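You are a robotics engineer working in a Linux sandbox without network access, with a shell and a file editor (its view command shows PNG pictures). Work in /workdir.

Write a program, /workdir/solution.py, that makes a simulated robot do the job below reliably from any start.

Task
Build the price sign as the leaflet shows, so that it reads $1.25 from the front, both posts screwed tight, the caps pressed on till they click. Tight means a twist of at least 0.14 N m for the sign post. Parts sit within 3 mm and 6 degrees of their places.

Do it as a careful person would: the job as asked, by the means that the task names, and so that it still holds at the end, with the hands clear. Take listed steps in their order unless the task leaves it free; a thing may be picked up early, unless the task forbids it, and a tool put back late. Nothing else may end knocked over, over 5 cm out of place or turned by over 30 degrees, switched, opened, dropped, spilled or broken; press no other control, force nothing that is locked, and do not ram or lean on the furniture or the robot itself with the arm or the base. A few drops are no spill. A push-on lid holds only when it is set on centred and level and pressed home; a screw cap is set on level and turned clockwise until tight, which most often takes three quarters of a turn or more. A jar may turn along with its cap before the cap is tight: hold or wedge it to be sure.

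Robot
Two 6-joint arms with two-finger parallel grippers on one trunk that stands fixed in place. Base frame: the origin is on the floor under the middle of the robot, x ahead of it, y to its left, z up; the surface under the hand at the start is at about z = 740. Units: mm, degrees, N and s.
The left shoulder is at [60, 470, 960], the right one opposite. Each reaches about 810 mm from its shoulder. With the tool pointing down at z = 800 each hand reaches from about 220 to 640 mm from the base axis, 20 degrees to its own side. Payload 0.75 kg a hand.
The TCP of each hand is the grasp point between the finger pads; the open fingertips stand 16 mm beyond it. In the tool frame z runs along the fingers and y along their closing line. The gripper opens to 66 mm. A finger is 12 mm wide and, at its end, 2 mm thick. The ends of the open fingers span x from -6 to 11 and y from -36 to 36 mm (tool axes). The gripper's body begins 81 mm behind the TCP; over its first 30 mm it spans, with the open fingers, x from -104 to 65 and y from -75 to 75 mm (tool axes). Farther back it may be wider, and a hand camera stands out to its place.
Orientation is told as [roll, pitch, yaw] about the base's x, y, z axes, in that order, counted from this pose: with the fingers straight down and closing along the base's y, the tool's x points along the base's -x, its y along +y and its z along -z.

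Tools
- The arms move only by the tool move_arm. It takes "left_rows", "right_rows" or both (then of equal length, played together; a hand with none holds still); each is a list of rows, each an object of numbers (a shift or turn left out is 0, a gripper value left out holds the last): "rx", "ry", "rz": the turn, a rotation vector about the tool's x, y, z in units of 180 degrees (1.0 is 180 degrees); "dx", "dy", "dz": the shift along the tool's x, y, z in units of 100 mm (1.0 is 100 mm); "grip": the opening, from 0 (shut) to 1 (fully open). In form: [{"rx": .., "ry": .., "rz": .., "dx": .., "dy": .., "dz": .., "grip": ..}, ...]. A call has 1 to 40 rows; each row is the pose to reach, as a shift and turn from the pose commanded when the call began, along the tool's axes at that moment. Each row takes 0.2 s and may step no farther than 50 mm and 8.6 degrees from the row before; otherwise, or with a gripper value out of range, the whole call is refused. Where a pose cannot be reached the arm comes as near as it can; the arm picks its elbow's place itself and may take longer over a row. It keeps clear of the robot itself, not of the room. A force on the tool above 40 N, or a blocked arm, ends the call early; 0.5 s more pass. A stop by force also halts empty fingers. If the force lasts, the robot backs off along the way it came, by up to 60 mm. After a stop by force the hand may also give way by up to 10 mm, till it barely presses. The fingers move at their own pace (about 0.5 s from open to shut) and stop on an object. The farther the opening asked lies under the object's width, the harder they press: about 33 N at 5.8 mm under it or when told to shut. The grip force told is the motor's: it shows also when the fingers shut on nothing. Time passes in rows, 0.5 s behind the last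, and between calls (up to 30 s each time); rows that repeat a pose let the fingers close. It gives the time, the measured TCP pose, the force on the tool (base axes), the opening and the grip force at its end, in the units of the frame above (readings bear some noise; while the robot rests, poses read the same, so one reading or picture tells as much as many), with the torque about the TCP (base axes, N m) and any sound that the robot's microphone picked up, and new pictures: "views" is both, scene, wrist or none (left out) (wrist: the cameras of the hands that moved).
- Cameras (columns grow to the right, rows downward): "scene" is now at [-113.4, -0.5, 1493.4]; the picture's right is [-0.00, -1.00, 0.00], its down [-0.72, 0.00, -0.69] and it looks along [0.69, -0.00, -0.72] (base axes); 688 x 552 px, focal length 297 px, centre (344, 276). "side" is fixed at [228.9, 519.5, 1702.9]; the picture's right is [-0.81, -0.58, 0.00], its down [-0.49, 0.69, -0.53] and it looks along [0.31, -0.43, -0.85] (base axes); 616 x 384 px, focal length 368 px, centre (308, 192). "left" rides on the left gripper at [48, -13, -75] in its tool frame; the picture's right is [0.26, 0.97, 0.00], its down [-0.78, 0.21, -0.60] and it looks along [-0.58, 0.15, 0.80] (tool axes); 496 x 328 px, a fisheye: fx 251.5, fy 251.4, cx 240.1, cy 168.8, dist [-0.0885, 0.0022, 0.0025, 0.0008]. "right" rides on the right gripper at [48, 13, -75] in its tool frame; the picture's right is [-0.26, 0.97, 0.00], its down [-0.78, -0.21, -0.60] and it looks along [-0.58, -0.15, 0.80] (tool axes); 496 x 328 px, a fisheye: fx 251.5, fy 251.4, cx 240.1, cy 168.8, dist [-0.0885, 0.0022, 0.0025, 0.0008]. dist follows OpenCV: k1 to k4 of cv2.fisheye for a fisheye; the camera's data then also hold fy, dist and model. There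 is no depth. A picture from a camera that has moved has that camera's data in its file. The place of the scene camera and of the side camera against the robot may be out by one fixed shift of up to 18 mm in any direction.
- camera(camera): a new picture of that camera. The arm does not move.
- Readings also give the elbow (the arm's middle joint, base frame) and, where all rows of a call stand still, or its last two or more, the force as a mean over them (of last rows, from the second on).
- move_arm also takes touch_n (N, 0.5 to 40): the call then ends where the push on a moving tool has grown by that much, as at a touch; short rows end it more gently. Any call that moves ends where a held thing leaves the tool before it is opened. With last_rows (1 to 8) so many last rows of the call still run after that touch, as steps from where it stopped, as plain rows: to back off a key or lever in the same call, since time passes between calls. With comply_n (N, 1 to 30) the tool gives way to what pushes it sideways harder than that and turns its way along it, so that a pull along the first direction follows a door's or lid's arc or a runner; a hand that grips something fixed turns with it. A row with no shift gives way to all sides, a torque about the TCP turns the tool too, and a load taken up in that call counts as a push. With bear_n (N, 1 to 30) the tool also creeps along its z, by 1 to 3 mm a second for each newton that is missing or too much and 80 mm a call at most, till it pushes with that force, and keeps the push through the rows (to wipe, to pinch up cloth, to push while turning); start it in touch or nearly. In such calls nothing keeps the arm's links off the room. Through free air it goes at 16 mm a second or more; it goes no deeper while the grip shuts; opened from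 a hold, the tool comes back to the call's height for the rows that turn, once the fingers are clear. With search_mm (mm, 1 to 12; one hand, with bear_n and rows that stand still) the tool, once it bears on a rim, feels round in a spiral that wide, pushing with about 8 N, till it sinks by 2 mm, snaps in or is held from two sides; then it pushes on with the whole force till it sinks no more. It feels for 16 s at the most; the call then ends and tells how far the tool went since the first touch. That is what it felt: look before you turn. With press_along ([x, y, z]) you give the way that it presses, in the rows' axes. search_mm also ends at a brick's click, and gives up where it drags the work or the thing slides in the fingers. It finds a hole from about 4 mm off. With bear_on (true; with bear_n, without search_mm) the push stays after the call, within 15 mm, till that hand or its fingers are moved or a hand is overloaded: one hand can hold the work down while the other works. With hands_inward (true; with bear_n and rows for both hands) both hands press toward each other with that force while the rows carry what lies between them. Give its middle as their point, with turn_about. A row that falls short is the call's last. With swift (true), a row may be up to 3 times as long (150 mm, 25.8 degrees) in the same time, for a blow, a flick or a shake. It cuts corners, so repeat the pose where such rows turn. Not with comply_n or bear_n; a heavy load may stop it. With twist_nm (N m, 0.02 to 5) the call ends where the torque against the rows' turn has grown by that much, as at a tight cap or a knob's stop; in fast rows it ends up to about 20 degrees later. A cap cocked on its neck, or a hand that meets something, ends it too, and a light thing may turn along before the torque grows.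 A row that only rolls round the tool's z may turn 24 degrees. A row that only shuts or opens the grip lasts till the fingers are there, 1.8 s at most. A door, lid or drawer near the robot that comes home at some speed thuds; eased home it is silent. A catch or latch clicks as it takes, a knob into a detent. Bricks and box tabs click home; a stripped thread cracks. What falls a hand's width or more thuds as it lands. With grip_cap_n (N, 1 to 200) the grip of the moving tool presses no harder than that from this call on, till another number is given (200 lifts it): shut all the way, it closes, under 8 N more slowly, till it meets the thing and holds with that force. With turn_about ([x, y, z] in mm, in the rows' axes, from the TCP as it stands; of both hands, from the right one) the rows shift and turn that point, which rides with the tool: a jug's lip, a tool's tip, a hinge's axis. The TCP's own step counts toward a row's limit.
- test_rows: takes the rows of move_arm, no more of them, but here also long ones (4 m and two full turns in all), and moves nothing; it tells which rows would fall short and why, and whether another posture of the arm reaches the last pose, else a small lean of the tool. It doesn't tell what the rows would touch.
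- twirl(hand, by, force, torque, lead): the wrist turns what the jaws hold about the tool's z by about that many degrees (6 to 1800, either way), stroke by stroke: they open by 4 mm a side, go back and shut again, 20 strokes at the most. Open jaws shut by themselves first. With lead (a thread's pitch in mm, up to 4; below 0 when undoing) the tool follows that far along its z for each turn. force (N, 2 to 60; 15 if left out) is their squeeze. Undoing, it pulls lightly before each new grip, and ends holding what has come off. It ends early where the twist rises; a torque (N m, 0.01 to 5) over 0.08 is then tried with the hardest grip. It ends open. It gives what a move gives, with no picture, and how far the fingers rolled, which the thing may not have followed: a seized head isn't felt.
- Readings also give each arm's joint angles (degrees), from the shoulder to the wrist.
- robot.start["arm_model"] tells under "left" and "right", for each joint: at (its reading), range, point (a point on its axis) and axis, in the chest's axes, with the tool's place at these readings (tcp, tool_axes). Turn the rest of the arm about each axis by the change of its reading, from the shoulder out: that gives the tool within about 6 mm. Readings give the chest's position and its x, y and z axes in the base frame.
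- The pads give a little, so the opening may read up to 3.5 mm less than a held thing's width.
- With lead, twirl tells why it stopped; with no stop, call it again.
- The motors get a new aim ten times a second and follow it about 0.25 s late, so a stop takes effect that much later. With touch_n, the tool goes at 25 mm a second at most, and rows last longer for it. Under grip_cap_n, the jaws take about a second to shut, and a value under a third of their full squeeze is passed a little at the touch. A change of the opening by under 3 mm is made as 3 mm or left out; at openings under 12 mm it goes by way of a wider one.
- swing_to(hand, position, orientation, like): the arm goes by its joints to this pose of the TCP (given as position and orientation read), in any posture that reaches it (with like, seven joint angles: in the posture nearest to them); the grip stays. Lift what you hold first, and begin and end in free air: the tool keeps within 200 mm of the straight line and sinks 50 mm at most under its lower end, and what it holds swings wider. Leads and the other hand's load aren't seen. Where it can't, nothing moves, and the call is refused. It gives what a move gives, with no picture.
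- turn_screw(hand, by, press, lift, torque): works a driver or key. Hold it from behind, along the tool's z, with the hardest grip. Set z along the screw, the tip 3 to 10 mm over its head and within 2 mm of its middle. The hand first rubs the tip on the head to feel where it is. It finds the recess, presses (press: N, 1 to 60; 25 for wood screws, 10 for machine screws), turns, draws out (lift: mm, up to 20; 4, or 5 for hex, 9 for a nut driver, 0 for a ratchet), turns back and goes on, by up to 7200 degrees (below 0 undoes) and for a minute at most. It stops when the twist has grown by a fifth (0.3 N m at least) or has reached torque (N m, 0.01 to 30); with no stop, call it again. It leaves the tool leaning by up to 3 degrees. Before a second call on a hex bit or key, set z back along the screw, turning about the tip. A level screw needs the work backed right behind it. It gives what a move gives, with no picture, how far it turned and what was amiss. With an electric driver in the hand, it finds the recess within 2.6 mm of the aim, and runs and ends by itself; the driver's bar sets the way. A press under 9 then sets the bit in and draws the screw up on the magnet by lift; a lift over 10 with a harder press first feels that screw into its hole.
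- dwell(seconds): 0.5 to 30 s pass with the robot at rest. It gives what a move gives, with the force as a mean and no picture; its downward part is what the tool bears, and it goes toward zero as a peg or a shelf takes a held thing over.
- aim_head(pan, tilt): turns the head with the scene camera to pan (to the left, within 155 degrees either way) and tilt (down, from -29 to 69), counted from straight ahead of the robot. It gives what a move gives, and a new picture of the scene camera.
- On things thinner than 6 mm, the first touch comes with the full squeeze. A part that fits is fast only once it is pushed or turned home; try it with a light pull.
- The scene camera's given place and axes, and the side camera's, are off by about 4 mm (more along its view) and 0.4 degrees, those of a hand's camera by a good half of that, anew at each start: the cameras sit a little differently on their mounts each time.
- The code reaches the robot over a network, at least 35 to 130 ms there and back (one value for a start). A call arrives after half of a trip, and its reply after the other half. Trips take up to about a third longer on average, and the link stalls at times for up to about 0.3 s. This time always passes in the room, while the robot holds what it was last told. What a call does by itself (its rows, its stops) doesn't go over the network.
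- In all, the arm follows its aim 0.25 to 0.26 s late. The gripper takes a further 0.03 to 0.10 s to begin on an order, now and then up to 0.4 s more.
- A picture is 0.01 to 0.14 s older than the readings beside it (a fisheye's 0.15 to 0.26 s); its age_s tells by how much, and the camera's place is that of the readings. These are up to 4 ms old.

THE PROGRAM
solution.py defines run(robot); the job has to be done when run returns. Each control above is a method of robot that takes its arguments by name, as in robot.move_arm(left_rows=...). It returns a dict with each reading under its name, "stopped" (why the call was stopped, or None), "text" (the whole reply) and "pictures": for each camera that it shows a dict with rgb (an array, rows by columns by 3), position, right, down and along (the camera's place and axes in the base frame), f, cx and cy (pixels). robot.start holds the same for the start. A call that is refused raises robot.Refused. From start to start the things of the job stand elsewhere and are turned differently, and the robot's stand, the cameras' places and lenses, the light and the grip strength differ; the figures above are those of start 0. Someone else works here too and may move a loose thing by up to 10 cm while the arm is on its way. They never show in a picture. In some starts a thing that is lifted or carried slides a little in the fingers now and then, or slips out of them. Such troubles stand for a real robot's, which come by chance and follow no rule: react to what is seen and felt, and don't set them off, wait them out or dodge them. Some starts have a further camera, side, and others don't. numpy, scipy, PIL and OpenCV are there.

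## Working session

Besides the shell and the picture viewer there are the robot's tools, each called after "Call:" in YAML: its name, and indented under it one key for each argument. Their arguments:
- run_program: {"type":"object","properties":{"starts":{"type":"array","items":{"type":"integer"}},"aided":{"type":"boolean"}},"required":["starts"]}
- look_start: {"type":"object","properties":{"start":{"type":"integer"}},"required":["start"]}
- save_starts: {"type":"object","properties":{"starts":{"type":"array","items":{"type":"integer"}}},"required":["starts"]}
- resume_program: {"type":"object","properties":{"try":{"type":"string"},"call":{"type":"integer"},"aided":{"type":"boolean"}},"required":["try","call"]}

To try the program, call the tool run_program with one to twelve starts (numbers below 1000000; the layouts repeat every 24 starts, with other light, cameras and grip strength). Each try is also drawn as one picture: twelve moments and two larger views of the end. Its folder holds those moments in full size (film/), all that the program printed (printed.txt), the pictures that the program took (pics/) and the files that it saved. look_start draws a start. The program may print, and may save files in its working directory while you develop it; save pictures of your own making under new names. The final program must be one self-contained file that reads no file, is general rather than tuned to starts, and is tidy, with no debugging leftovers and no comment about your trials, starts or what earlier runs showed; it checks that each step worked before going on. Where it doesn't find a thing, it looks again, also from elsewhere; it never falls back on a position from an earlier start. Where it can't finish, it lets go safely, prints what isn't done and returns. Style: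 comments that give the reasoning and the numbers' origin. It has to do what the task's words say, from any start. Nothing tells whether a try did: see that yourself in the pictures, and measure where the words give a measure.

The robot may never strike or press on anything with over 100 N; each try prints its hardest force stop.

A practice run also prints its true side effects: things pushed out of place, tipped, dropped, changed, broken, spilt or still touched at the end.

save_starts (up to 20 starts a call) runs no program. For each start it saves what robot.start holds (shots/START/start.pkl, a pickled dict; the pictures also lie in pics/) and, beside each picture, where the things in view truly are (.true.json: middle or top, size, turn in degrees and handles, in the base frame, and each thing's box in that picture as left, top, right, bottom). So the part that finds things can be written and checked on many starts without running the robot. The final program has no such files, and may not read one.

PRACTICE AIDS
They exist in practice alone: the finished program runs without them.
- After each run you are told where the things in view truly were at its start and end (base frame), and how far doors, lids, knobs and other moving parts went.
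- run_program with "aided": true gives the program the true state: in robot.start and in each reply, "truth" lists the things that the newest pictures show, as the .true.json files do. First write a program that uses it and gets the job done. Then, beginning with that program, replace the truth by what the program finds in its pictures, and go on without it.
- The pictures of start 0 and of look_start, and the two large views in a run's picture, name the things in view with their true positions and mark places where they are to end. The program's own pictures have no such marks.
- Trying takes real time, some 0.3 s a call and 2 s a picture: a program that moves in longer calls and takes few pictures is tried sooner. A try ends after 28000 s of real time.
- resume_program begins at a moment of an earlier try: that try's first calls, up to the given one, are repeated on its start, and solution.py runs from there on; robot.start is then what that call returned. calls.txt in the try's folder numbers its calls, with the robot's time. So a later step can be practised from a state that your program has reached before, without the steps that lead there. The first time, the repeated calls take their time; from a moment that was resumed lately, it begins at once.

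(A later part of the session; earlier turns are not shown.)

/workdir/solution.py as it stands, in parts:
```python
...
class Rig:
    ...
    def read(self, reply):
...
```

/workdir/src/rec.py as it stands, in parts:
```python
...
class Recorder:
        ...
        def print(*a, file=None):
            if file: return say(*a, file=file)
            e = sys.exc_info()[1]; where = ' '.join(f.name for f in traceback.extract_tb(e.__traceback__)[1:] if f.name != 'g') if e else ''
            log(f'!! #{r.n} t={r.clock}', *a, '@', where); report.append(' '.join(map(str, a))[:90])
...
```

Call:
run_program:
  starts: [284,285,286,287,288,289,290,291,292,293,294,295]

```text
start 284: the program ran to its end; ended at 1616 s after 1055 calls; force stops 0; side effects: none; picture: runs/044_start284/film.png
truly, at the start (base frame, mm): sign base middle [407.0, 86.0, 755.0], turned 29.0 degrees; tile rail middle [357.0, -244.0, 750.0], turned 53.0 degrees; five tile middle [588.0, -162.0, 780.0], turned -90.0 degrees; dollar tile middle [588.0, -266.0, 780.0], turned -90.0 degrees; point tile middle [588.0, -318.0, 780.0], turned -90.0 degrees; two tile middle [653.0, -188.0, 812.0], turned -90.0 degrees; one tile middle [653.0, -292.0, 812.0], turned -90.0 degrees; grooved rail middle [504.0, -179.0, 751.0], turned -82.0 degrees; red header card middle [660.0, 320.0, 786.0], turned -90.0 degrees; white foot card middle [616.0, 320.0, 767.0], turned -90.0 degrees; sign post middle [511.0, 228.0, 813.0], turned 103.0 degrees; sign post middle [409.0, 233.0, 813.0], turned 74.0 degrees; post cap middle [427.0, 284.0, 751.0], turned 107.0 degrees; post cap middle [496.0, 302.0, 751.0], turned 127.0 degrees; divider middle [513.0, -635.0, 773.0], turned 0.0 degrees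; slotted shelf base middle [565.0, -810.0, 748.0], turned -90.0 degrees
truly, at the end (base frame, mm): sign base middle [354.0, 116.0, 755.0], turned -12.0 degrees; tile rail middle [355.0, 122.0, 806.0], turned -12.0 degrees; five tile middle [428.0, 108.0, 838.0], turned -12.0 degrees; dollar tile middle [283.0, 137.0, 838.0], turned -11.0 degrees; point tile middle [355.0, 122.0, 838.0], turned -12.0 degrees; two tile middle [388.0, 115.0, 838.0], turned -12.0 degrees; one tile middle [323.0, 129.0, 838.0], turned -11.0 degrees; grooved rail middle [356.0, 123.0, 880.0], turned -12.0 degrees; red header card middle [356.0, 122.0, 921.0], turned -12.0 degrees; white foot card middle [336.0, 47.0, 750.0], turned -24.0 degrees; sign post middle [246.0, 146.0, 829.0], turned -128.0 degrees; sign post middle [466.0, 100.0, 829.0], turned -138.0 degrees; post cap middle [466.0, 100.0, 903.0], turned 96.0 degrees; post cap middle [246.0, 146.0, 903.0], turned 115.0 degrees; divider middle [513.0, -515.0, 773.0], turned 0.0 degrees; divider middle [513.0, -555.0, 773.0], turned 0.0 degrees
the tile rail: the tile rail is not where it was
the tile rail: the right arm was stopped: stopped in row 12 (right hand): the held thing left the tool; the commanded pose is now the measured one
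the foot card: the left arm was stopped: stopped in row 19 (left hand): the held thing left the tool; the commanded pose is now the measured one
the foot card: the foot card is not found
the foot card: the foot card is not found
the foot card: the foot card is not found
the foot card: the foot card is not found
the foot card: the foot card is not found
Not done: the foot card, a last look at the header

start 285: the program ran to its end; ended at 1291 s after 841 calls; force stops 0; side effects: none; picture: runs/044_start285/film.png
truly, at the start (base frame, mm): sign base middle [460.0, 68.0, 755.0], turned -128.0 degrees; tile rail middle [466.0, -277.0, 750.0], turned -94.0 degrees; five tile middle [588.0, -162.0, 780.0], turned -90.0 degrees; dollar tile middle [588.0, -266.0, 780.0], turned -90.0 degrees; point tile middle [588.0, -318.0, 780.0], turned -90.0 degrees; two tile middle [653.0, -188.0, 812.0], turned -90.0 degrees; one tile middle [653.0, -292.0, 812.0], turned -90.0 degrees; grooved rail middle [534.0, -256.0, 751.0], turned -94.0 degrees; red header card middle [660.0, 320.0, 786.0], turned -90.0 degrees; white foot card middle [616.0, 320.0, 767.0], turned -90.0 degrees; sign post middle [444.0, 263.0, 813.0], turned 87.0 degrees; sign post middle [512.0, 345.0, 813.0], turned 72.0 degrees; post cap middle [336.0, 231.0, 751.0], turned 86.0 degrees; post cap middle [392.0, 514.0, 751.0], turned 115.0 degrees; divider middle [513.0, -635.0, 773.0], turned 0.0 degrees; divider middle [513.0, -595.0, 773.0], turned 0.0 degrees
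truly, at the end (base frame, mm): sign base middle [344.0, 121.0, 755.0], turned -36.0 degrees; tile rail middle [348.0, 127.0, 806.0], turned 144.0 degrees; five tile middle [408.0, 83.0, 838.0], turned -36.0 degrees; dollar tile middle [288.0, 170.0, 838.0], turned -36.0 degrees; point tile middle [348.0, 127.0, 838.0], turned -36.0 degrees; two tile middle [374.0, 108.0, 838.0], turned -36.0 degrees; one tile middle [321.0, 146.0, 838.0], turned -36.0 degrees; grooved rail middle [348.0, 127.0, 880.0], turned 144.0 degrees; red header card middle [349.0, 126.0, 921.0], turned -36.0 degrees; white foot card middle [325.0, 95.0, 767.0], turned -36.0 degrees; sign post middle [439.0, 61.0, 829.0], turned -157.0 degrees; sign post middle [258.0, 193.0, 829.0], turned -179.0 degrees; post cap middle [439.0, 61.0, 903.0], turned -41.0 degrees; post cap middle [258.0, 193.0, 903.0], turned 79.0 degrees; divider middle [513.0, -515.0, 773.0], turned 0.0 degrees; divider middle [513.0, -555.0, 773.0], turned 0.0 degrees
The sign is built and reads $1.25

start 286: the program ran to its end; ended at 1302 s after 844 calls; force stops 0; side effects: none; picture: runs/044_start286/film.png
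truly, at the start (base frame, mm): sign base middle [467.0, 43.0, 755.0], turned 18.0 degrees; tile rail middle [369.0, -224.0, 750.0], turned 98.0 degrees; five tile middle [588.0, -162.0, 780.0], turned -90.0 degrees; dollar tile middle [588.0, -266.0, 780.0], turned -90.0 degrees; point tile middle [588.0, -318.0, 780.0], turned -90.0 degrees; two tile middle [653.0, -188.0, 812.0], turned -90.0 degrees; one tile middle [653.0, -292.0, 812.0], turned -90.0 degrees; grooved rail middle [485.0, -284.0, 751.0], turned 99.0 degrees; red header card middle [660.0, 320.0, 786.0], turned -90.0 degrees; white foot card middle [616.0, 320.0, 767.0], turned -90.0 degrees; sign post middle [583.0, 227.0, 813.0], turned 51.0 degrees; sign post middle [406.0, 259.0, 813.0], turned 97.0 degrees; post cap middle [571.0, 373.0, 751.0], turned 104.0 degrees; post cap middle [455.0, 431.0, 751.0], turned 56.0 degrees; three tile middle [588.0, -214.0, 780.0], turned -90.0 degrees; seven tile middle [653.0, -240.0, 812.0], turned -90.0 degrees
truly, at the end (base frame, mm): sign base middle [346.0, 124.0, 755.0], turned -30.0 degrees; tile rail middle [349.0, 130.0, 806.0], turned -30.0 degrees; five tile middle [413.0, 93.0, 838.0], turned -30.0 degrees; dollar tile middle [285.0, 166.0, 838.0], turned -30.0 degrees; point tile middle [349.0, 130.0, 838.0], turned -30.0 degrees; two tile middle [377.0, 114.0, 838.0], turned -30.0 degrees; one tile middle [320.0, 146.0, 838.0], turned -29.0 degrees; grooved rail middle [350.0, 131.0, 880.0], turned -30.0 degrees; red header card middle [349.0, 130.0, 921.0], turned -30.0 degrees; white foot card middle [330.0, 96.0, 767.0], turned -30.0 degrees; sign post middle [253.0, 186.0, 829.0], turned 88.0 degrees; sign post middle [447.0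, 75.0, 829.0], turned -135.0 degrees; post cap middle [253.0, 186.0, 903.0], turned 44.0 degrees; post cap middle [447.0, 75.0, 903.0], turned -122.0 degrees; divider middle [513.0, -515.0, 773.0], turned 0.0 degrees; divider middle [513.0, -555.0, 773.0], turned 0.0 degrees
The sign is built and reads $1.25

start 287: the program ran to its end; ended at 1251 s after 793 calls; force stops 0; side effects: none; picture: runs/044_start287/film.png
truly, at the start (base frame, mm): sign base middle [379.0, 70.0, 755.0], turned -51.0 degrees; tile rail middle [684.0, -351.0, 750.0], turned 7.0 degrees; five tile middle [588.0, -112.0, 780.0], turned -90.0 degrees; dollar tile middle [588.0, -216.0, 780.0], turned -90.0 degrees; point tile middle [588.0, -268.0, 780.0], turned -90.0 degrees; two tile middle [653.0, -138.0, 812.0], turned -90.0 degrees; one tile middle [653.0, -242.0, 812.0], turned -90.0 degrees; grooved rail middle [539.0, -145.0, 751.0], turned 85.0 degrees; red header card middle [660.0, 370.0, 786.0], turned -90.0 degrees; white foot card middle [616.0, 370.0, 767.0], turned -90.0 degrees; sign post middle [483.0, 288.0, 813.0], turned 113.0 degrees; sign post middle [353.0, 301.0, 813.0], turned 59.0 degrees; post cap middle [449.0, 452.0, 751.0], turned 33.0 degrees; post cap middle [577.0, 503.0, 751.0], turned -69.0 degrees; divider middle [513.0, -585.0, 773.0], turned 0.0 degrees; divider middle [513.0, -545.0, 773.0], turned 0.0 degrees
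truly, at the end (base frame, mm): sign base middle [336.0, 120.0, 755.0], turned -25.0 degrees; tile rail middle [338.0, 127.0, 806.0], turned 155.0 degrees; five tile middle [405.0, 96.0, 838.0], turned -25.0 degrees; dollar tile middle [271.0, 158.0, 838.0], turned -25.0 degrees; point tile middle [338.0, 127.0, 838.0], turned -25.0 degrees; two tile middle [368.0, 113.0, 838.0], turned -25.0 degrees; one tile middle [308.0, 141.0, 838.0], turned -25.0 degrees; grooved rail middle [339.0, 127.0, 880.0], turned 155.0 degrees; red header card middle [340.0, 127.0, 921.0], turned -25.0 degrees; white foot card middle [322.0, 91.0, 767.0], turned -25.0 degrees; sign post middle [238.0, 174.0, 829.0], turned -83.0 degrees; sign post middle [440.0, 79.0, 829.0], turned -172.0 degrees; post cap middle [440.0, 79.0, 903.0], turned 6.0 degrees; post cap middle [238.0, 174.0, 903.0], turned -155.0 degrees; divider middle [513.0, -465.0, 773.0], turned 0.0 degrees; divider middle [513.0, -505.0, 773.0], turned 0.0 degrees
the grooved rail: the grooved rail is not where it was
The sign is built and reads $1.25

start 288: the program ran to its end; ended at 1246 s after 778 calls; force stops 0; side effects: none; picture: runs/044_start288/film.png
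truly, at the start (base frame, mm): sign base middle [586.0, 107.0, 755.0], turned -66.0 degrees; tile rail middle [343.0, 66.0, 750.0], turned 88.0 degrees; five tile middle [588.0, -112.0, 780.0], turned -90.0 degrees; dollar tile middle [588.0, -216.0, 780.0], turned -90.0 degrees; point tile middle [588.0, -268.0, 780.0], turned -90.0 degrees; two tile middle [653.0, -138.0, 812.0], turned -90.0 degrees; one tile middle [653.0, -242.0, 812.0], turned -90.0 degrees; grooved rail middle [499.0, -236.0, 751.0], turned -95.0 degrees; red header card middle [660.0, 370.0, 786.0], turned -90.0 degrees; white foot card middle [616.0, 370.0, 767.0], turned -90.0 degrees; sign post middle [408.0, 303.0, 813.0], turned 87.0 degrees; sign post middle [424.0, 236.0, 813.0], turned 82.0 degrees; post cap middle [432.0, 460.0, 751.0], turned 56.0 degrees; post cap middle [532.0, 443.0, 751.0], turned -45.0 degrees; divider middle [513.0, -585.0, 773.0], turned 0.0 degrees; divider middle [513.0, -545.0, 773.0], turned 0.0 degrees
truly, at the end (base frame, mm): sign base middle [352.0, 124.0, 755.0], turned -19.0 degrees; tile rail middle [354.0, 132.0, 806.0], turned 162.0 degrees; five tile middle [424.0, 109.0, 838.0], turned -18.0 degrees; dollar tile middle [284.0, 154.0, 838.0], turned -18.0 degrees; point tile middle [353.0, 131.0, 838.0], turned -17.0 degrees; two tile middle [385.0, 121.0, 838.0], turned -18.0 degrees; one tile middle [323.0, 141.0, 838.0], turned -18.0 degrees; grooved rail middle [354.0, 131.0, 880.0], turned 161.0 degrees; red header card middle [354.0, 132.0, 921.0], turned -18.0 degrees; white foot card middle [342.0, 94.0, 767.0], turned -19.0 degrees; sign post middle [248.0, 167.0, 829.0], turned -143.0 degrees; sign post middle [460.0, 96.0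, 829.0], turned 103.0 degrees; post cap middle [460.0, 96.0, 903.0], turned 8.0 degrees; post cap middle [248.0, 167.0, 903.0], turned -93.0 degrees; divider middle [513.0, -465.0, 773.0], turned 0.0 degrees; divider middle [513.0, -505.0, 773.0], turned 0.0 degrees
bringing the base within reach: the base is not where it was
The sign is built and reads $1.25

start 289: the program ran to its end; ended at 1399 s after 904 calls; force stops 0; side effects: none; picture: runs/044_start289/film.png
truly, at the start (base frame, mm): sign base middle [616.0, 59.0, 755.0], turned -105.0 degrees; tile rail middle [317.0, -144.0, 750.0], turned 94.0 degrees; five tile middle [588.0, -162.0, 780.0], turned -90.0 degrees; dollar tile middle [588.0, -266.0, 780.0], turned -90.0 degrees; point tile middle [588.0, -318.0, 780.0], turned -90.0 degrees; two tile middle [653.0, -188.0, 812.0], turned -90.0 degrees; one tile middle [653.0, -292.0, 812.0], turned -90.0 degrees; grooved rail middle [432.0, -285.0, 751.0], turned -101.0 degrees; red header card middle [660.0, 320.0, 786.0], turned -90.0 degrees; white foot card middle [616.0, 320.0, 767.0], turned -90.0 degrees; sign post middle [493.0, 161.0, 813.0], turned 108.0 degrees; sign post middle [374.0, 307.0, 813.0], turned 69.0 degrees; post cap middle [406.0, 364.0, 751.0], turned 60.0 degrees; post cap middle [468.0, 394.0, 751.0], turned 18.0 degrees; three tile middle [588.0, -214.0, 780.0], turned -90.0 degrees; seven tile middle [653.0, -240.0, 812.0], turned -90.0 degrees
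truly, at the end (base frame, mm): sign base middle [347.0, 135.0, 755.0], turned -24.0 degrees; tile rail middle [350.0, 141.0, 806.0], turned -24.0 degrees; five tile middle [418.0, 111.0, 838.0], turned -24.0 degrees; dollar tile middle [282.0, 170.0, 838.0], turned -23.0 degrees; point tile middle [350.0, 141.0, 838.0], turned -24.0 degrees; two tile middle [380.0, 128.0, 838.0], turned -24.0 degrees; one tile middle [319.0, 154.0, 838.0], turned -23.0 degrees; grooved rail middle [350.0, 142.0, 880.0], turned 156.0 degrees; red header card middle [351.0, 141.0, 921.0], turned -23.0 degrees; white foot card middle [334.0, 106.0, 767.0], turned -24.0 degrees; sign post middle [248.0, 187.0, 829.0], turned -120.0 degrees; sign post middle [453.0, 97.0, 829.0], turned -119.0 degrees; post cap middle [453.0, 97.0, 903.0], turned 67.0 degrees; post cap middle [248.0, 187.0, 903.0], turned -34.0 degrees; divider middle [513.0, -515.0, 773.0], turned 0.0 degrees; divider middle [513.0, -555.0, 773.0], turned 0.0 degrees
the tile rail: the tile rail is not where it was
The sign is built and reads $1.25

start 290: the program ran to its end; ended at 1364 s after 849 calls; force stops 0; side effects: none; picture: runs/044_start290/film.png
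truly, at the start (base frame, mm): sign base middle [494.0, 33.0, 755.0], turned 108.0 degrees; tile rail middle [512.0, -294.0, 750.0], turned 79.0 degrees; five tile middle [588.0, -162.0, 780.0], turned -90.0 degrees; dollar tile middle [588.0, -266.0, 780.0], turned -90.0 degrees; point tile middle [588.0, -318.0, 780.0], turned -90.0 degrees; two tile middle [653.0, -188.0, 812.0], turned -90.0 degrees; one tile middle [653.0, -292.0, 812.0], turned -90.0 degrees; grooved rail middle [320.0, -207.0, 751.0], turned -64.0 degrees; red header card middle [660.0, 320.0, 786.0], turned -90.0 degrees; white foot card middle [616.0, 320.0, 767.0], turned -90.0 degrees; sign post middle [379.0, 220.0, 813.0], turned 115.0 degrees; sign post middle [520.0, 215.0, 813.0], turned 78.0 degrees; post cap middle [509.0, 312.0, 751.0], turned -102.0 degrees; post cap middle [499.0, 412.0, 751.0], turned 70.0 degrees; divider middle [513.0, -635.0, 773.0], turned 0.0 degrees; divider middle [513.0, -595.0, 773.0], turned 0.0 degrees
truly, at the end (base frame, mm): sign base middle [362.0, 119.0, 755.0], turned -24.0 degrees; tile rail middle [365.0, 125.0, 806.0], turned -24.0 degrees; five tile middle [433.0, 95.0, 838.0], turned -24.0 degrees; dollar tile middle [297.0, 156.0, 838.0], turned -24.0 degrees; point tile middle [365.0, 125.0, 838.0], turned -24.0 degrees; two tile middle [395.0, 112.0, 838.0], turned -24.0 degrees; one tile middle [335.0, 139.0, 838.0], turned -24.0 degrees; grooved rail middle [365.0, 126.0, 880.0], turned 156.0 degrees; red header card middle [365.0, 126.0, 921.0], turned -24.0 degrees; white foot card middle [349.0, 90.0, 767.0], turned -24.0 degrees; sign post middle [467.0, 80.0, 829.0], turned -72.0 degrees; sign post middle [263.0, 172.0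, 829.0], turned -146.0 degrees; post cap middle [467.0, 80.0, 903.0], turned -5.0 degrees; post cap middle [263.0, 172.0, 903.0], turned 16.0 degrees; divider middle [513.0, -515.0, 773.0], turned 0.0 degrees; divider middle [513.0, -555.0, 773.0], turned 0.0 degrees
The sign is built and reads $1.25

start 291: the program ran to its end; ended at 1296 s after 842 calls; force stops 0; side effects: none; picture: runs/044_start291/film.png
truly, at the start (base frame, mm): sign base middle [571.0, 64.0, 755.0], turned 73.0 degrees; tile rail middle [338.0, -89.0, 750.0], turned 103.0 degrees; five tile middle [588.0, -162.0, 780.0], turned -90.0 degrees; dollar tile middle [588.0, -266.0, 780.0], turned -90.0 degrees; point tile middle [588.0, -318.0, 780.0], turned -90.0 degrees; two tile middle [653.0, -188.0, 812.0], turned -90.0 degrees; one tile middle [653.0, -292.0, 812.0], turned -90.0 degrees; grooved rail middle [435.0, -165.0, 751.0], turned -88.0 degrees; red header card middle [660.0, 320.0, 786.0], turned -90.0 degrees; white foot card middle [616.0, 320.0, 767.0], turned -90.0 degrees; sign post middle [580.0, 288.0, 813.0], turned 58.0 degrees; sign post middle [577.0, 350.0, 813.0], turned 68.0 degrees; post cap middle [466.0, 349.0, 751.0], turned -140.0 degrees; post cap middle [542.0, 495.0, 751.0], turned 93.0 degrees; divider middle [513.0, -635.0, 773.0], turned 0.0 degrees; divider middle [513.0, -595.0, 773.0], turned 0.0 degrees
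truly, at the end (base frame, mm): sign base middle [343.0, 118.0, 755.0], turned -26.0 degrees; tile rail middle [345.0, 124.0, 806.0], turned 154.0 degrees; five tile middle [412.0, 92.0, 838.0], turned -26.0 degrees; dollar tile middle [279.0, 156.0, 838.0], turned -26.0 degrees; point tile middle [345.0, 124.0, 838.0], turned -26.0 degrees; two tile middle [374.0, 110.0, 838.0], turned -26.0 degrees; one tile middle [315.0, 138.0, 838.0], turned -26.0 degrees; grooved rail middle [346.0, 124.0, 880.0], turned 154.0 degrees; red header card middle [346.0, 123.0, 921.0], turned -26.0 degrees; white foot card middle [328.0, 89.0, 767.0], turned -26.0 degrees; sign post middle [447.0, 75.0, 829.0], turned 79.0 degrees; sign post middle [245.0, 174.0, 829.0], turned 168.0 degrees; post cap middle [447.0, 75.0, 903.0], turned -137.0 degrees; post cap middle [245.0, 174.0, 903.0], turned 37.0 degrees; divider middle [513.0, -515.0, 773.0], turned 0.0 degrees; divider middle [513.0, -555.0, 773.0], turned 0.0 degrees
bringing the base within reach: the base is not where it was
The sign is built and reads $1.25

start 292: the program ran to its end; ended at 1299 s after 850 calls; force stops 0; side effects: none; picture: runs/044_start292/film.png
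truly, at the start (base frame, mm): sign base middle [579.0, 113.0, 755.0], turned -13.0 degrees; tile rail middle [381.0, 118.0, 750.0], turned 97.0 degrees; five tile middle [588.0, -162.0, 780.0], turned -90.0 degrees; dollar tile middle [588.0, -266.0, 780.0], turned -90.0 degrees; point tile middle [588.0, -318.0, 780.0], turned -90.0 degrees; two tile middle [653.0, -188.0, 812.0], turned -90.0 degrees; one tile middle [653.0, -292.0, 812.0], turned -90.0 degrees; grooved rail middle [367.0, -316.0, 751.0], turned -122.0 degrees; red header card middle [660.0, 320.0, 786.0], turned -90.0 degrees; white foot card middle [616.0, 320.0, 767.0], turned -90.0 degrees; sign post middle [521.0, 245.0, 813.0], turned 110.0 degrees; sign post middle [468.0, 251.0, 813.0], turned 111.0 degrees; post cap middle [526.0, 291.0, 751.0], turned 115.0 degrees; post cap middle [519.0, 351.0, 751.0], turned 98.0 degrees; divider middle [513.0, -635.0, 773.0], turned 0.0 degrees; slotted shelf base middle [565.0, -810.0, 748.0], turned -90.0 degrees
truly, at the end (base frame, mm): sign base middle [362.0, 119.0, 755.0], turned -33.0 degrees; tile rail middle [365.0, 125.0, 806.0], turned 147.0 degrees; five tile middle [427.0, 85.0, 838.0], turned -33.0 degrees; dollar tile middle [303.0, 166.0, 838.0], turned -33.0 degrees; point tile middle [365.0, 125.0, 838.0], turned -33.0 degrees; two tile middle [392.0, 107.0, 838.0], turned -33.0 degrees; one tile middle [337.0, 143.0, 838.0], turned -33.0 degrees; grooved rail middle [366.0, 125.0, 880.0], turned 147.0 degrees; red header card middle [366.0, 124.0, 921.0], turned -33.0 degrees; white foot card middle [344.0, 92.0, 767.0], turned -33.0 degrees; sign post middle [272.0, 186.0, 829.0], turned -116.0 degrees; sign post middle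 [460.0, 64.0, 829.0], turned 168.0 degrees; post cap middle [460.0, 64.0, 903.0], turned 112.0 degrees; post cap middle [272.0, 186.0, 903.0], turned 35.0 degrees; divider middle [513.0, -515.0, 773.0], turned 0.0 degrees; divider middle [513.0, -555.0, 773.0], turned 0.0 degrees
bringing the base within reach: the base is not where it was
bringing the base within reach: the base is not where it was
the tile rail: the tile rail is not where it was
The sign is built and reads $1.25

start 293: the program ran to its end; ended at 1296 s after 819 calls; force stops 0; side effects: none; picture: runs/044_start293/film.png
truly, at the start (base frame, mm): sign base middle [355.0, 120.0, 755.0], turned 75.0 degrees; tile rail middle [473.0, -227.0, 750.0], turned -96.0 degrees; five tile middle [588.0, -162.0, 780.0], turned -90.0 degrees; dollar tile middle [588.0, -266.0, 780.0], turned -90.0 degrees; point tile middle [588.0, -318.0, 780.0], turned -90.0 degrees; two tile middle [653.0, -188.0, 812.0], turned -90.0 degrees; one tile middle [653.0, -292.0, 812.0], turned -90.0 degrees; grooved rail middle [355.0, -162.0, 751.0], turned -58.0 degrees; red header card middle [660.0, 320.0, 786.0], turned -90.0 degrees; white foot card middle [616.0, 320.0, 767.0], turned -90.0 degrees; sign post middle [508.0, 223.0, 813.0], turned 93.0 degrees; sign post middle [382.0, 321.0, 813.0], turned 122.0 degrees; post cap middle [449.0, 377.0, 751.0], turned -173.0 degrees; post cap middle [558.0, 440.0, 751.0], turned 121.0 degrees; three tile middle [588.0, -214.0, 780.0], turned -90.0 degrees
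truly, at the end (base frame, mm): sign base middle [337.0, 115.0, 755.0], turned -28.0 degrees; tile rail middle [340.0, 122.0, 806.0], turned 152.0 degrees; five tile middle [405.0, 88.0, 838.0], turned -28.0 degrees; dollar tile middle [273.0, 156.0, 838.0], turned -28.0 degrees; point tile middle [340.0, 122.0, 838.0], turned -28.0 degrees; two tile middle [369.0, 107.0, 838.0], turned -28.0 degrees; one tile middle [310.0, 137.0, 838.0], turned -27.0 degrees; grooved rail middle [340.0, 122.0, 880.0], turned 152.0 degrees; red header card middle [341.0, 122.0, 921.0], turned -28.0 degrees; white foot card middle [321.0, 87.0, 767.0], turned -28.0 degrees; sign post middle [439.0, 70.0, 829.0], turned -124.0 degrees; sign post middle [241.0, 174.0, 829.0], turned -108.0 degrees; post cap middle [439.0, 70.0, 903.0], turned 160.0 degrees; post cap middle [241.0, 174.0, 903.0], turned 63.0 degrees; divider middle [513.0, -515.0, 773.0], turned 0.0 degrees; divider middle [513.0, -555.0, 773.0], turned 0.0 degrees
The sign is built and reads $1.25

start 294: the program ran to its end; ended at 1166 s after 781 calls; force stops 0; side effects: none; picture: runs/044_start294/film.png
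truly, at the start (base frame, mm): sign base middle [402.0, 177.0, 755.0], turned -27.0 degrees; tile rail middle [374.0, -11.0, 750.0], turned -9.0 degrees; five tile middle [588.0, -62.0, 780.0], turned -90.0 degrees; dollar tile middle [588.0, -166.0, 780.0], turned -90.0 degrees; point tile middle [588.0, -218.0, 780.0], turned -90.0 degrees; two tile middle [653.0, -88.0, 812.0], turned -90.0 degrees; one tile middle [653.0, -192.0, 812.0], turned -90.0 degrees; grooved rail middle [636.0, 136.0, 751.0], turned -88.0 degrees; red header card middle [660.0, 420.0, 786.0], turned -90.0 degrees; white foot card middle [616.0, 420.0, 767.0], turned -90.0 degrees; sign post middle [558.0, 341.0, 813.0], turned 103.0 degrees; sign post middle [460.0, 410.0, 813.0], turned 124.0 degrees; post cap middle [360.0, 371.0, 751.0], turned 77.0 degrees; post cap middle [482.0, 539.0, 751.0], turned 49.0 degrees; divider middle [513.0, -535.0, 773.0], turned 0.0 degrees; divider middle [513.0, -495.0, 773.0], turned 0.0 degrees
truly, at the end (base frame, mm): sign base middle [344.0, 127.0, 755.0], turned -25.0 degrees; tile rail middle [346.0, 134.0, 806.0], turned -24.0 degrees; five tile middle [413.0, 103.0, 838.0], turned -24.0 degrees; dollar tile middle [278.0, 164.0, 838.0], turned -24.0 degrees; point tile middle [346.0, 134.0, 838.0], turned -24.0 degrees; two tile middle [376.0, 120.0, 838.0], turned -24.0 degrees; one tile middle [316.0, 147.0, 838.0], turned -24.0 degrees; grooved rail middle [347.0, 133.0, 880.0], turned -25.0 degrees; red header card middle [347.0, 133.0, 921.0], turned -25.0 degrees; white foot card middle [331.0, 97.0, 767.0], turned -25.0 degrees; sign post middle [449.0, 87.0, 829.0], turned -138.0 degrees; sign post middle [245.0, 180.0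, 829.0], turned -147.0 degrees; post cap middle [449.0, 87.0, 903.0], turned 83.0 degrees; post cap middle [245.0, 180.0, 903.0], turned -6.0 degrees; divider middle [513.0, -415.0, 773.0], turned 0.0 degrees; divider middle [513.0, -455.0, 773.0], turned 0.0 degrees
The sign is built and reads $1.25

start 295: the program ran to its end; ended at 1256 s after 812 calls; force stops 0; side effects: none; picture: runs/044_start295/film.png
truly, at the start (base frame, mm): sign base middle [482.0, 86.0, 755.0], turned 41.0 degrees; tile rail middle [495.0, -221.0, 750.0], turned -73.0 degrees; five tile middle [588.0, -162.0, 780.0], turned -90.0 degrees; dollar tile middle [588.0, -266.0, 780.0], turned -90.0 degrees; point tile middle [588.0, -318.0, 780.0], turned -90.0 degrees; two tile middle [653.0, -188.0, 812.0], turned -90.0 degrees; one tile middle [653.0, -292.0, 812.0], turned -90.0 degrees; grooved rail middle [352.0, -173.0, 751.0], turned 110.0 degrees; red header card middle [660.0, 320.0, 786.0], turned -90.0 degrees; white foot card middle [616.0, 320.0, 767.0], turned -90.0 degrees; sign post middle [555.0, 256.0, 813.0], turned 82.0 degrees; sign post middle [491.0, 286.0, 813.0], turned 61.0 degrees; post cap middle [552.0, 401.0, 751.0], turned -69.0 degrees; post cap middle [530.0, 462.0, 751.0], turned 153.0 degrees; three tile middle [588.0, -214.0, 780.0], turned -90.0 degrees
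truly, at the end (base frame, mm): sign base middle [353.0, 111.0, 755.0], turned -19.0 degrees; tile rail middle [355.0, 118.0, 806.0], turned -19.0 degrees; five tile middle [425.0, 94.0, 838.0], turned -18.0 degrees; dollar tile middle [285.0, 142.0, 838.0], turned -19.0 degrees; point tile middle [355.0, 118.0, 838.0], turned -18.0 degrees; two tile middle [385.0, 107.0, 838.0], turned -19.0 degrees; one tile middle [323.0, 129.0, 838.0], turned -19.0 degrees; grooved rail middle [356.0, 118.0, 880.0], turned -19.0 degrees; red header card middle [356.0, 119.0, 921.0], turned -19.0 degrees; white foot card middle [343.0, 81.0, 767.0], turned -19.0 degrees; sign post middle [250.0, 155.0, 829.0], turned -146.0 degrees; sign post middle [461.0, 82.0, 829.0], turned -166.0 degrees; post cap middle [461.0, 82.0, 903.0], turned -117.0 degrees; post cap middle [250.0, 155.0, 903.0], turned 104.0 degrees; divider middle [513.0, -515.0, 773.0], turned 0.0 degrees; divider middle [513.0, -555.0, 773.0], turned 0.0 degrees
bringing the base within reach: the base is not where it was
The sign is built and reads $1.25
```

```bash
cd /workdir && cmp solution.py bak/final044.py && echo same; tail -45 runs/044_start284/calls.txt | cut -c1-200 | head -5; grep -n 'left the tool' runs/044_start284/calls.txt | cut -c1-260
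```

```text
same
1011 1550.5 s move_arm
1012 1552.7 s move_arm
1013 1552.8 s camera
1014 1555.7 s move_arm
1015 1556.7 s dwell
```

View /workdir/runs/044_start284/film.png

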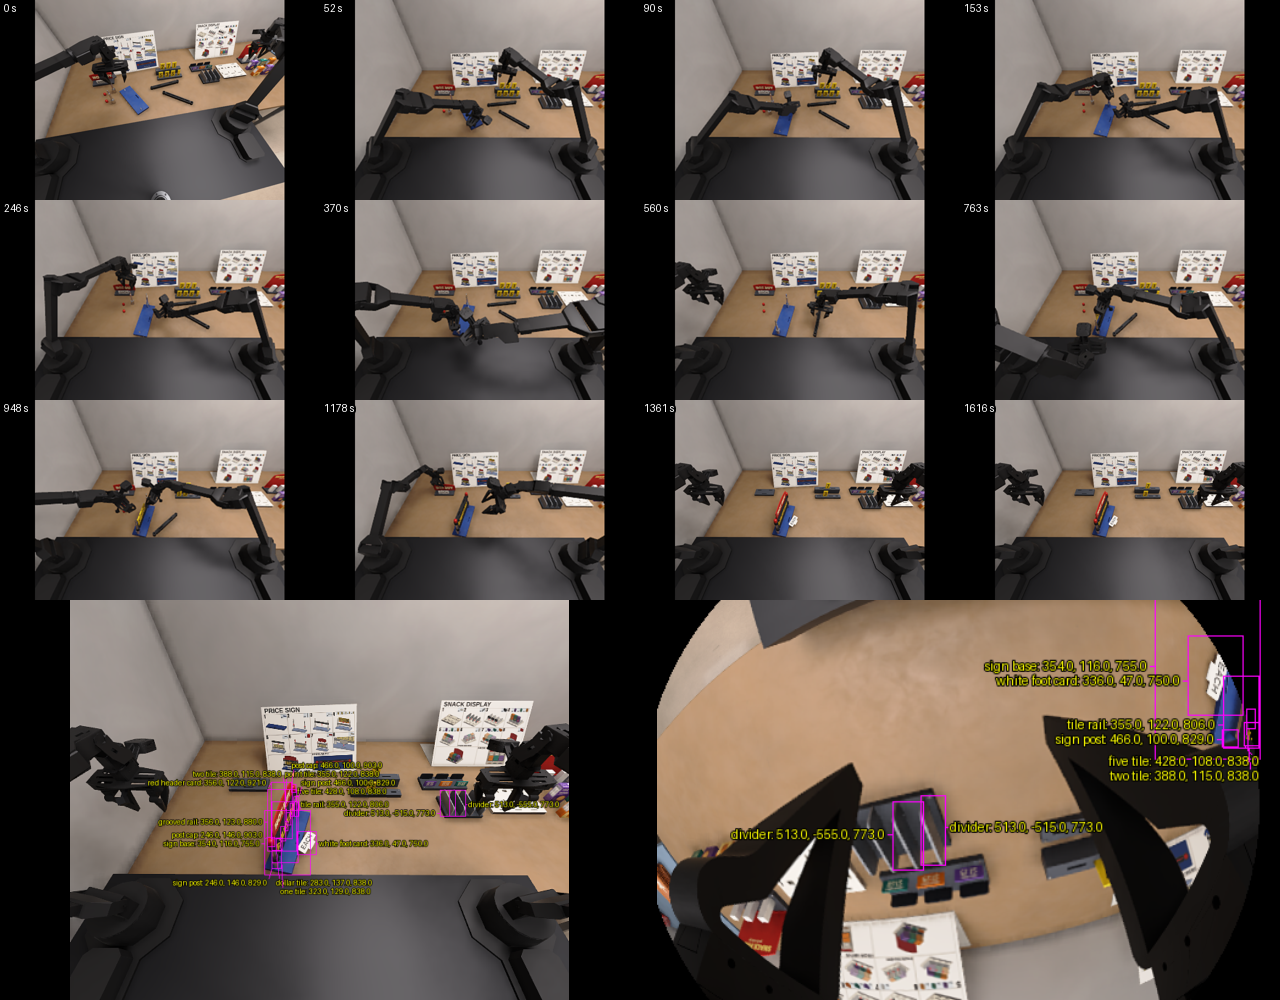

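```bash
cd /workdir; cmp solution.py bak/final044.py && echo same; wc -l solution.py; python -c "import ast;ast.parse(open('solution.py').read());print('ok')"; grep -nE "open\(|truth|pickle|np\.load|imread|imwrite|start [0-9]|trial|debug" solution.py | head -20
```

```text
same
2974 solution.py
ok
```

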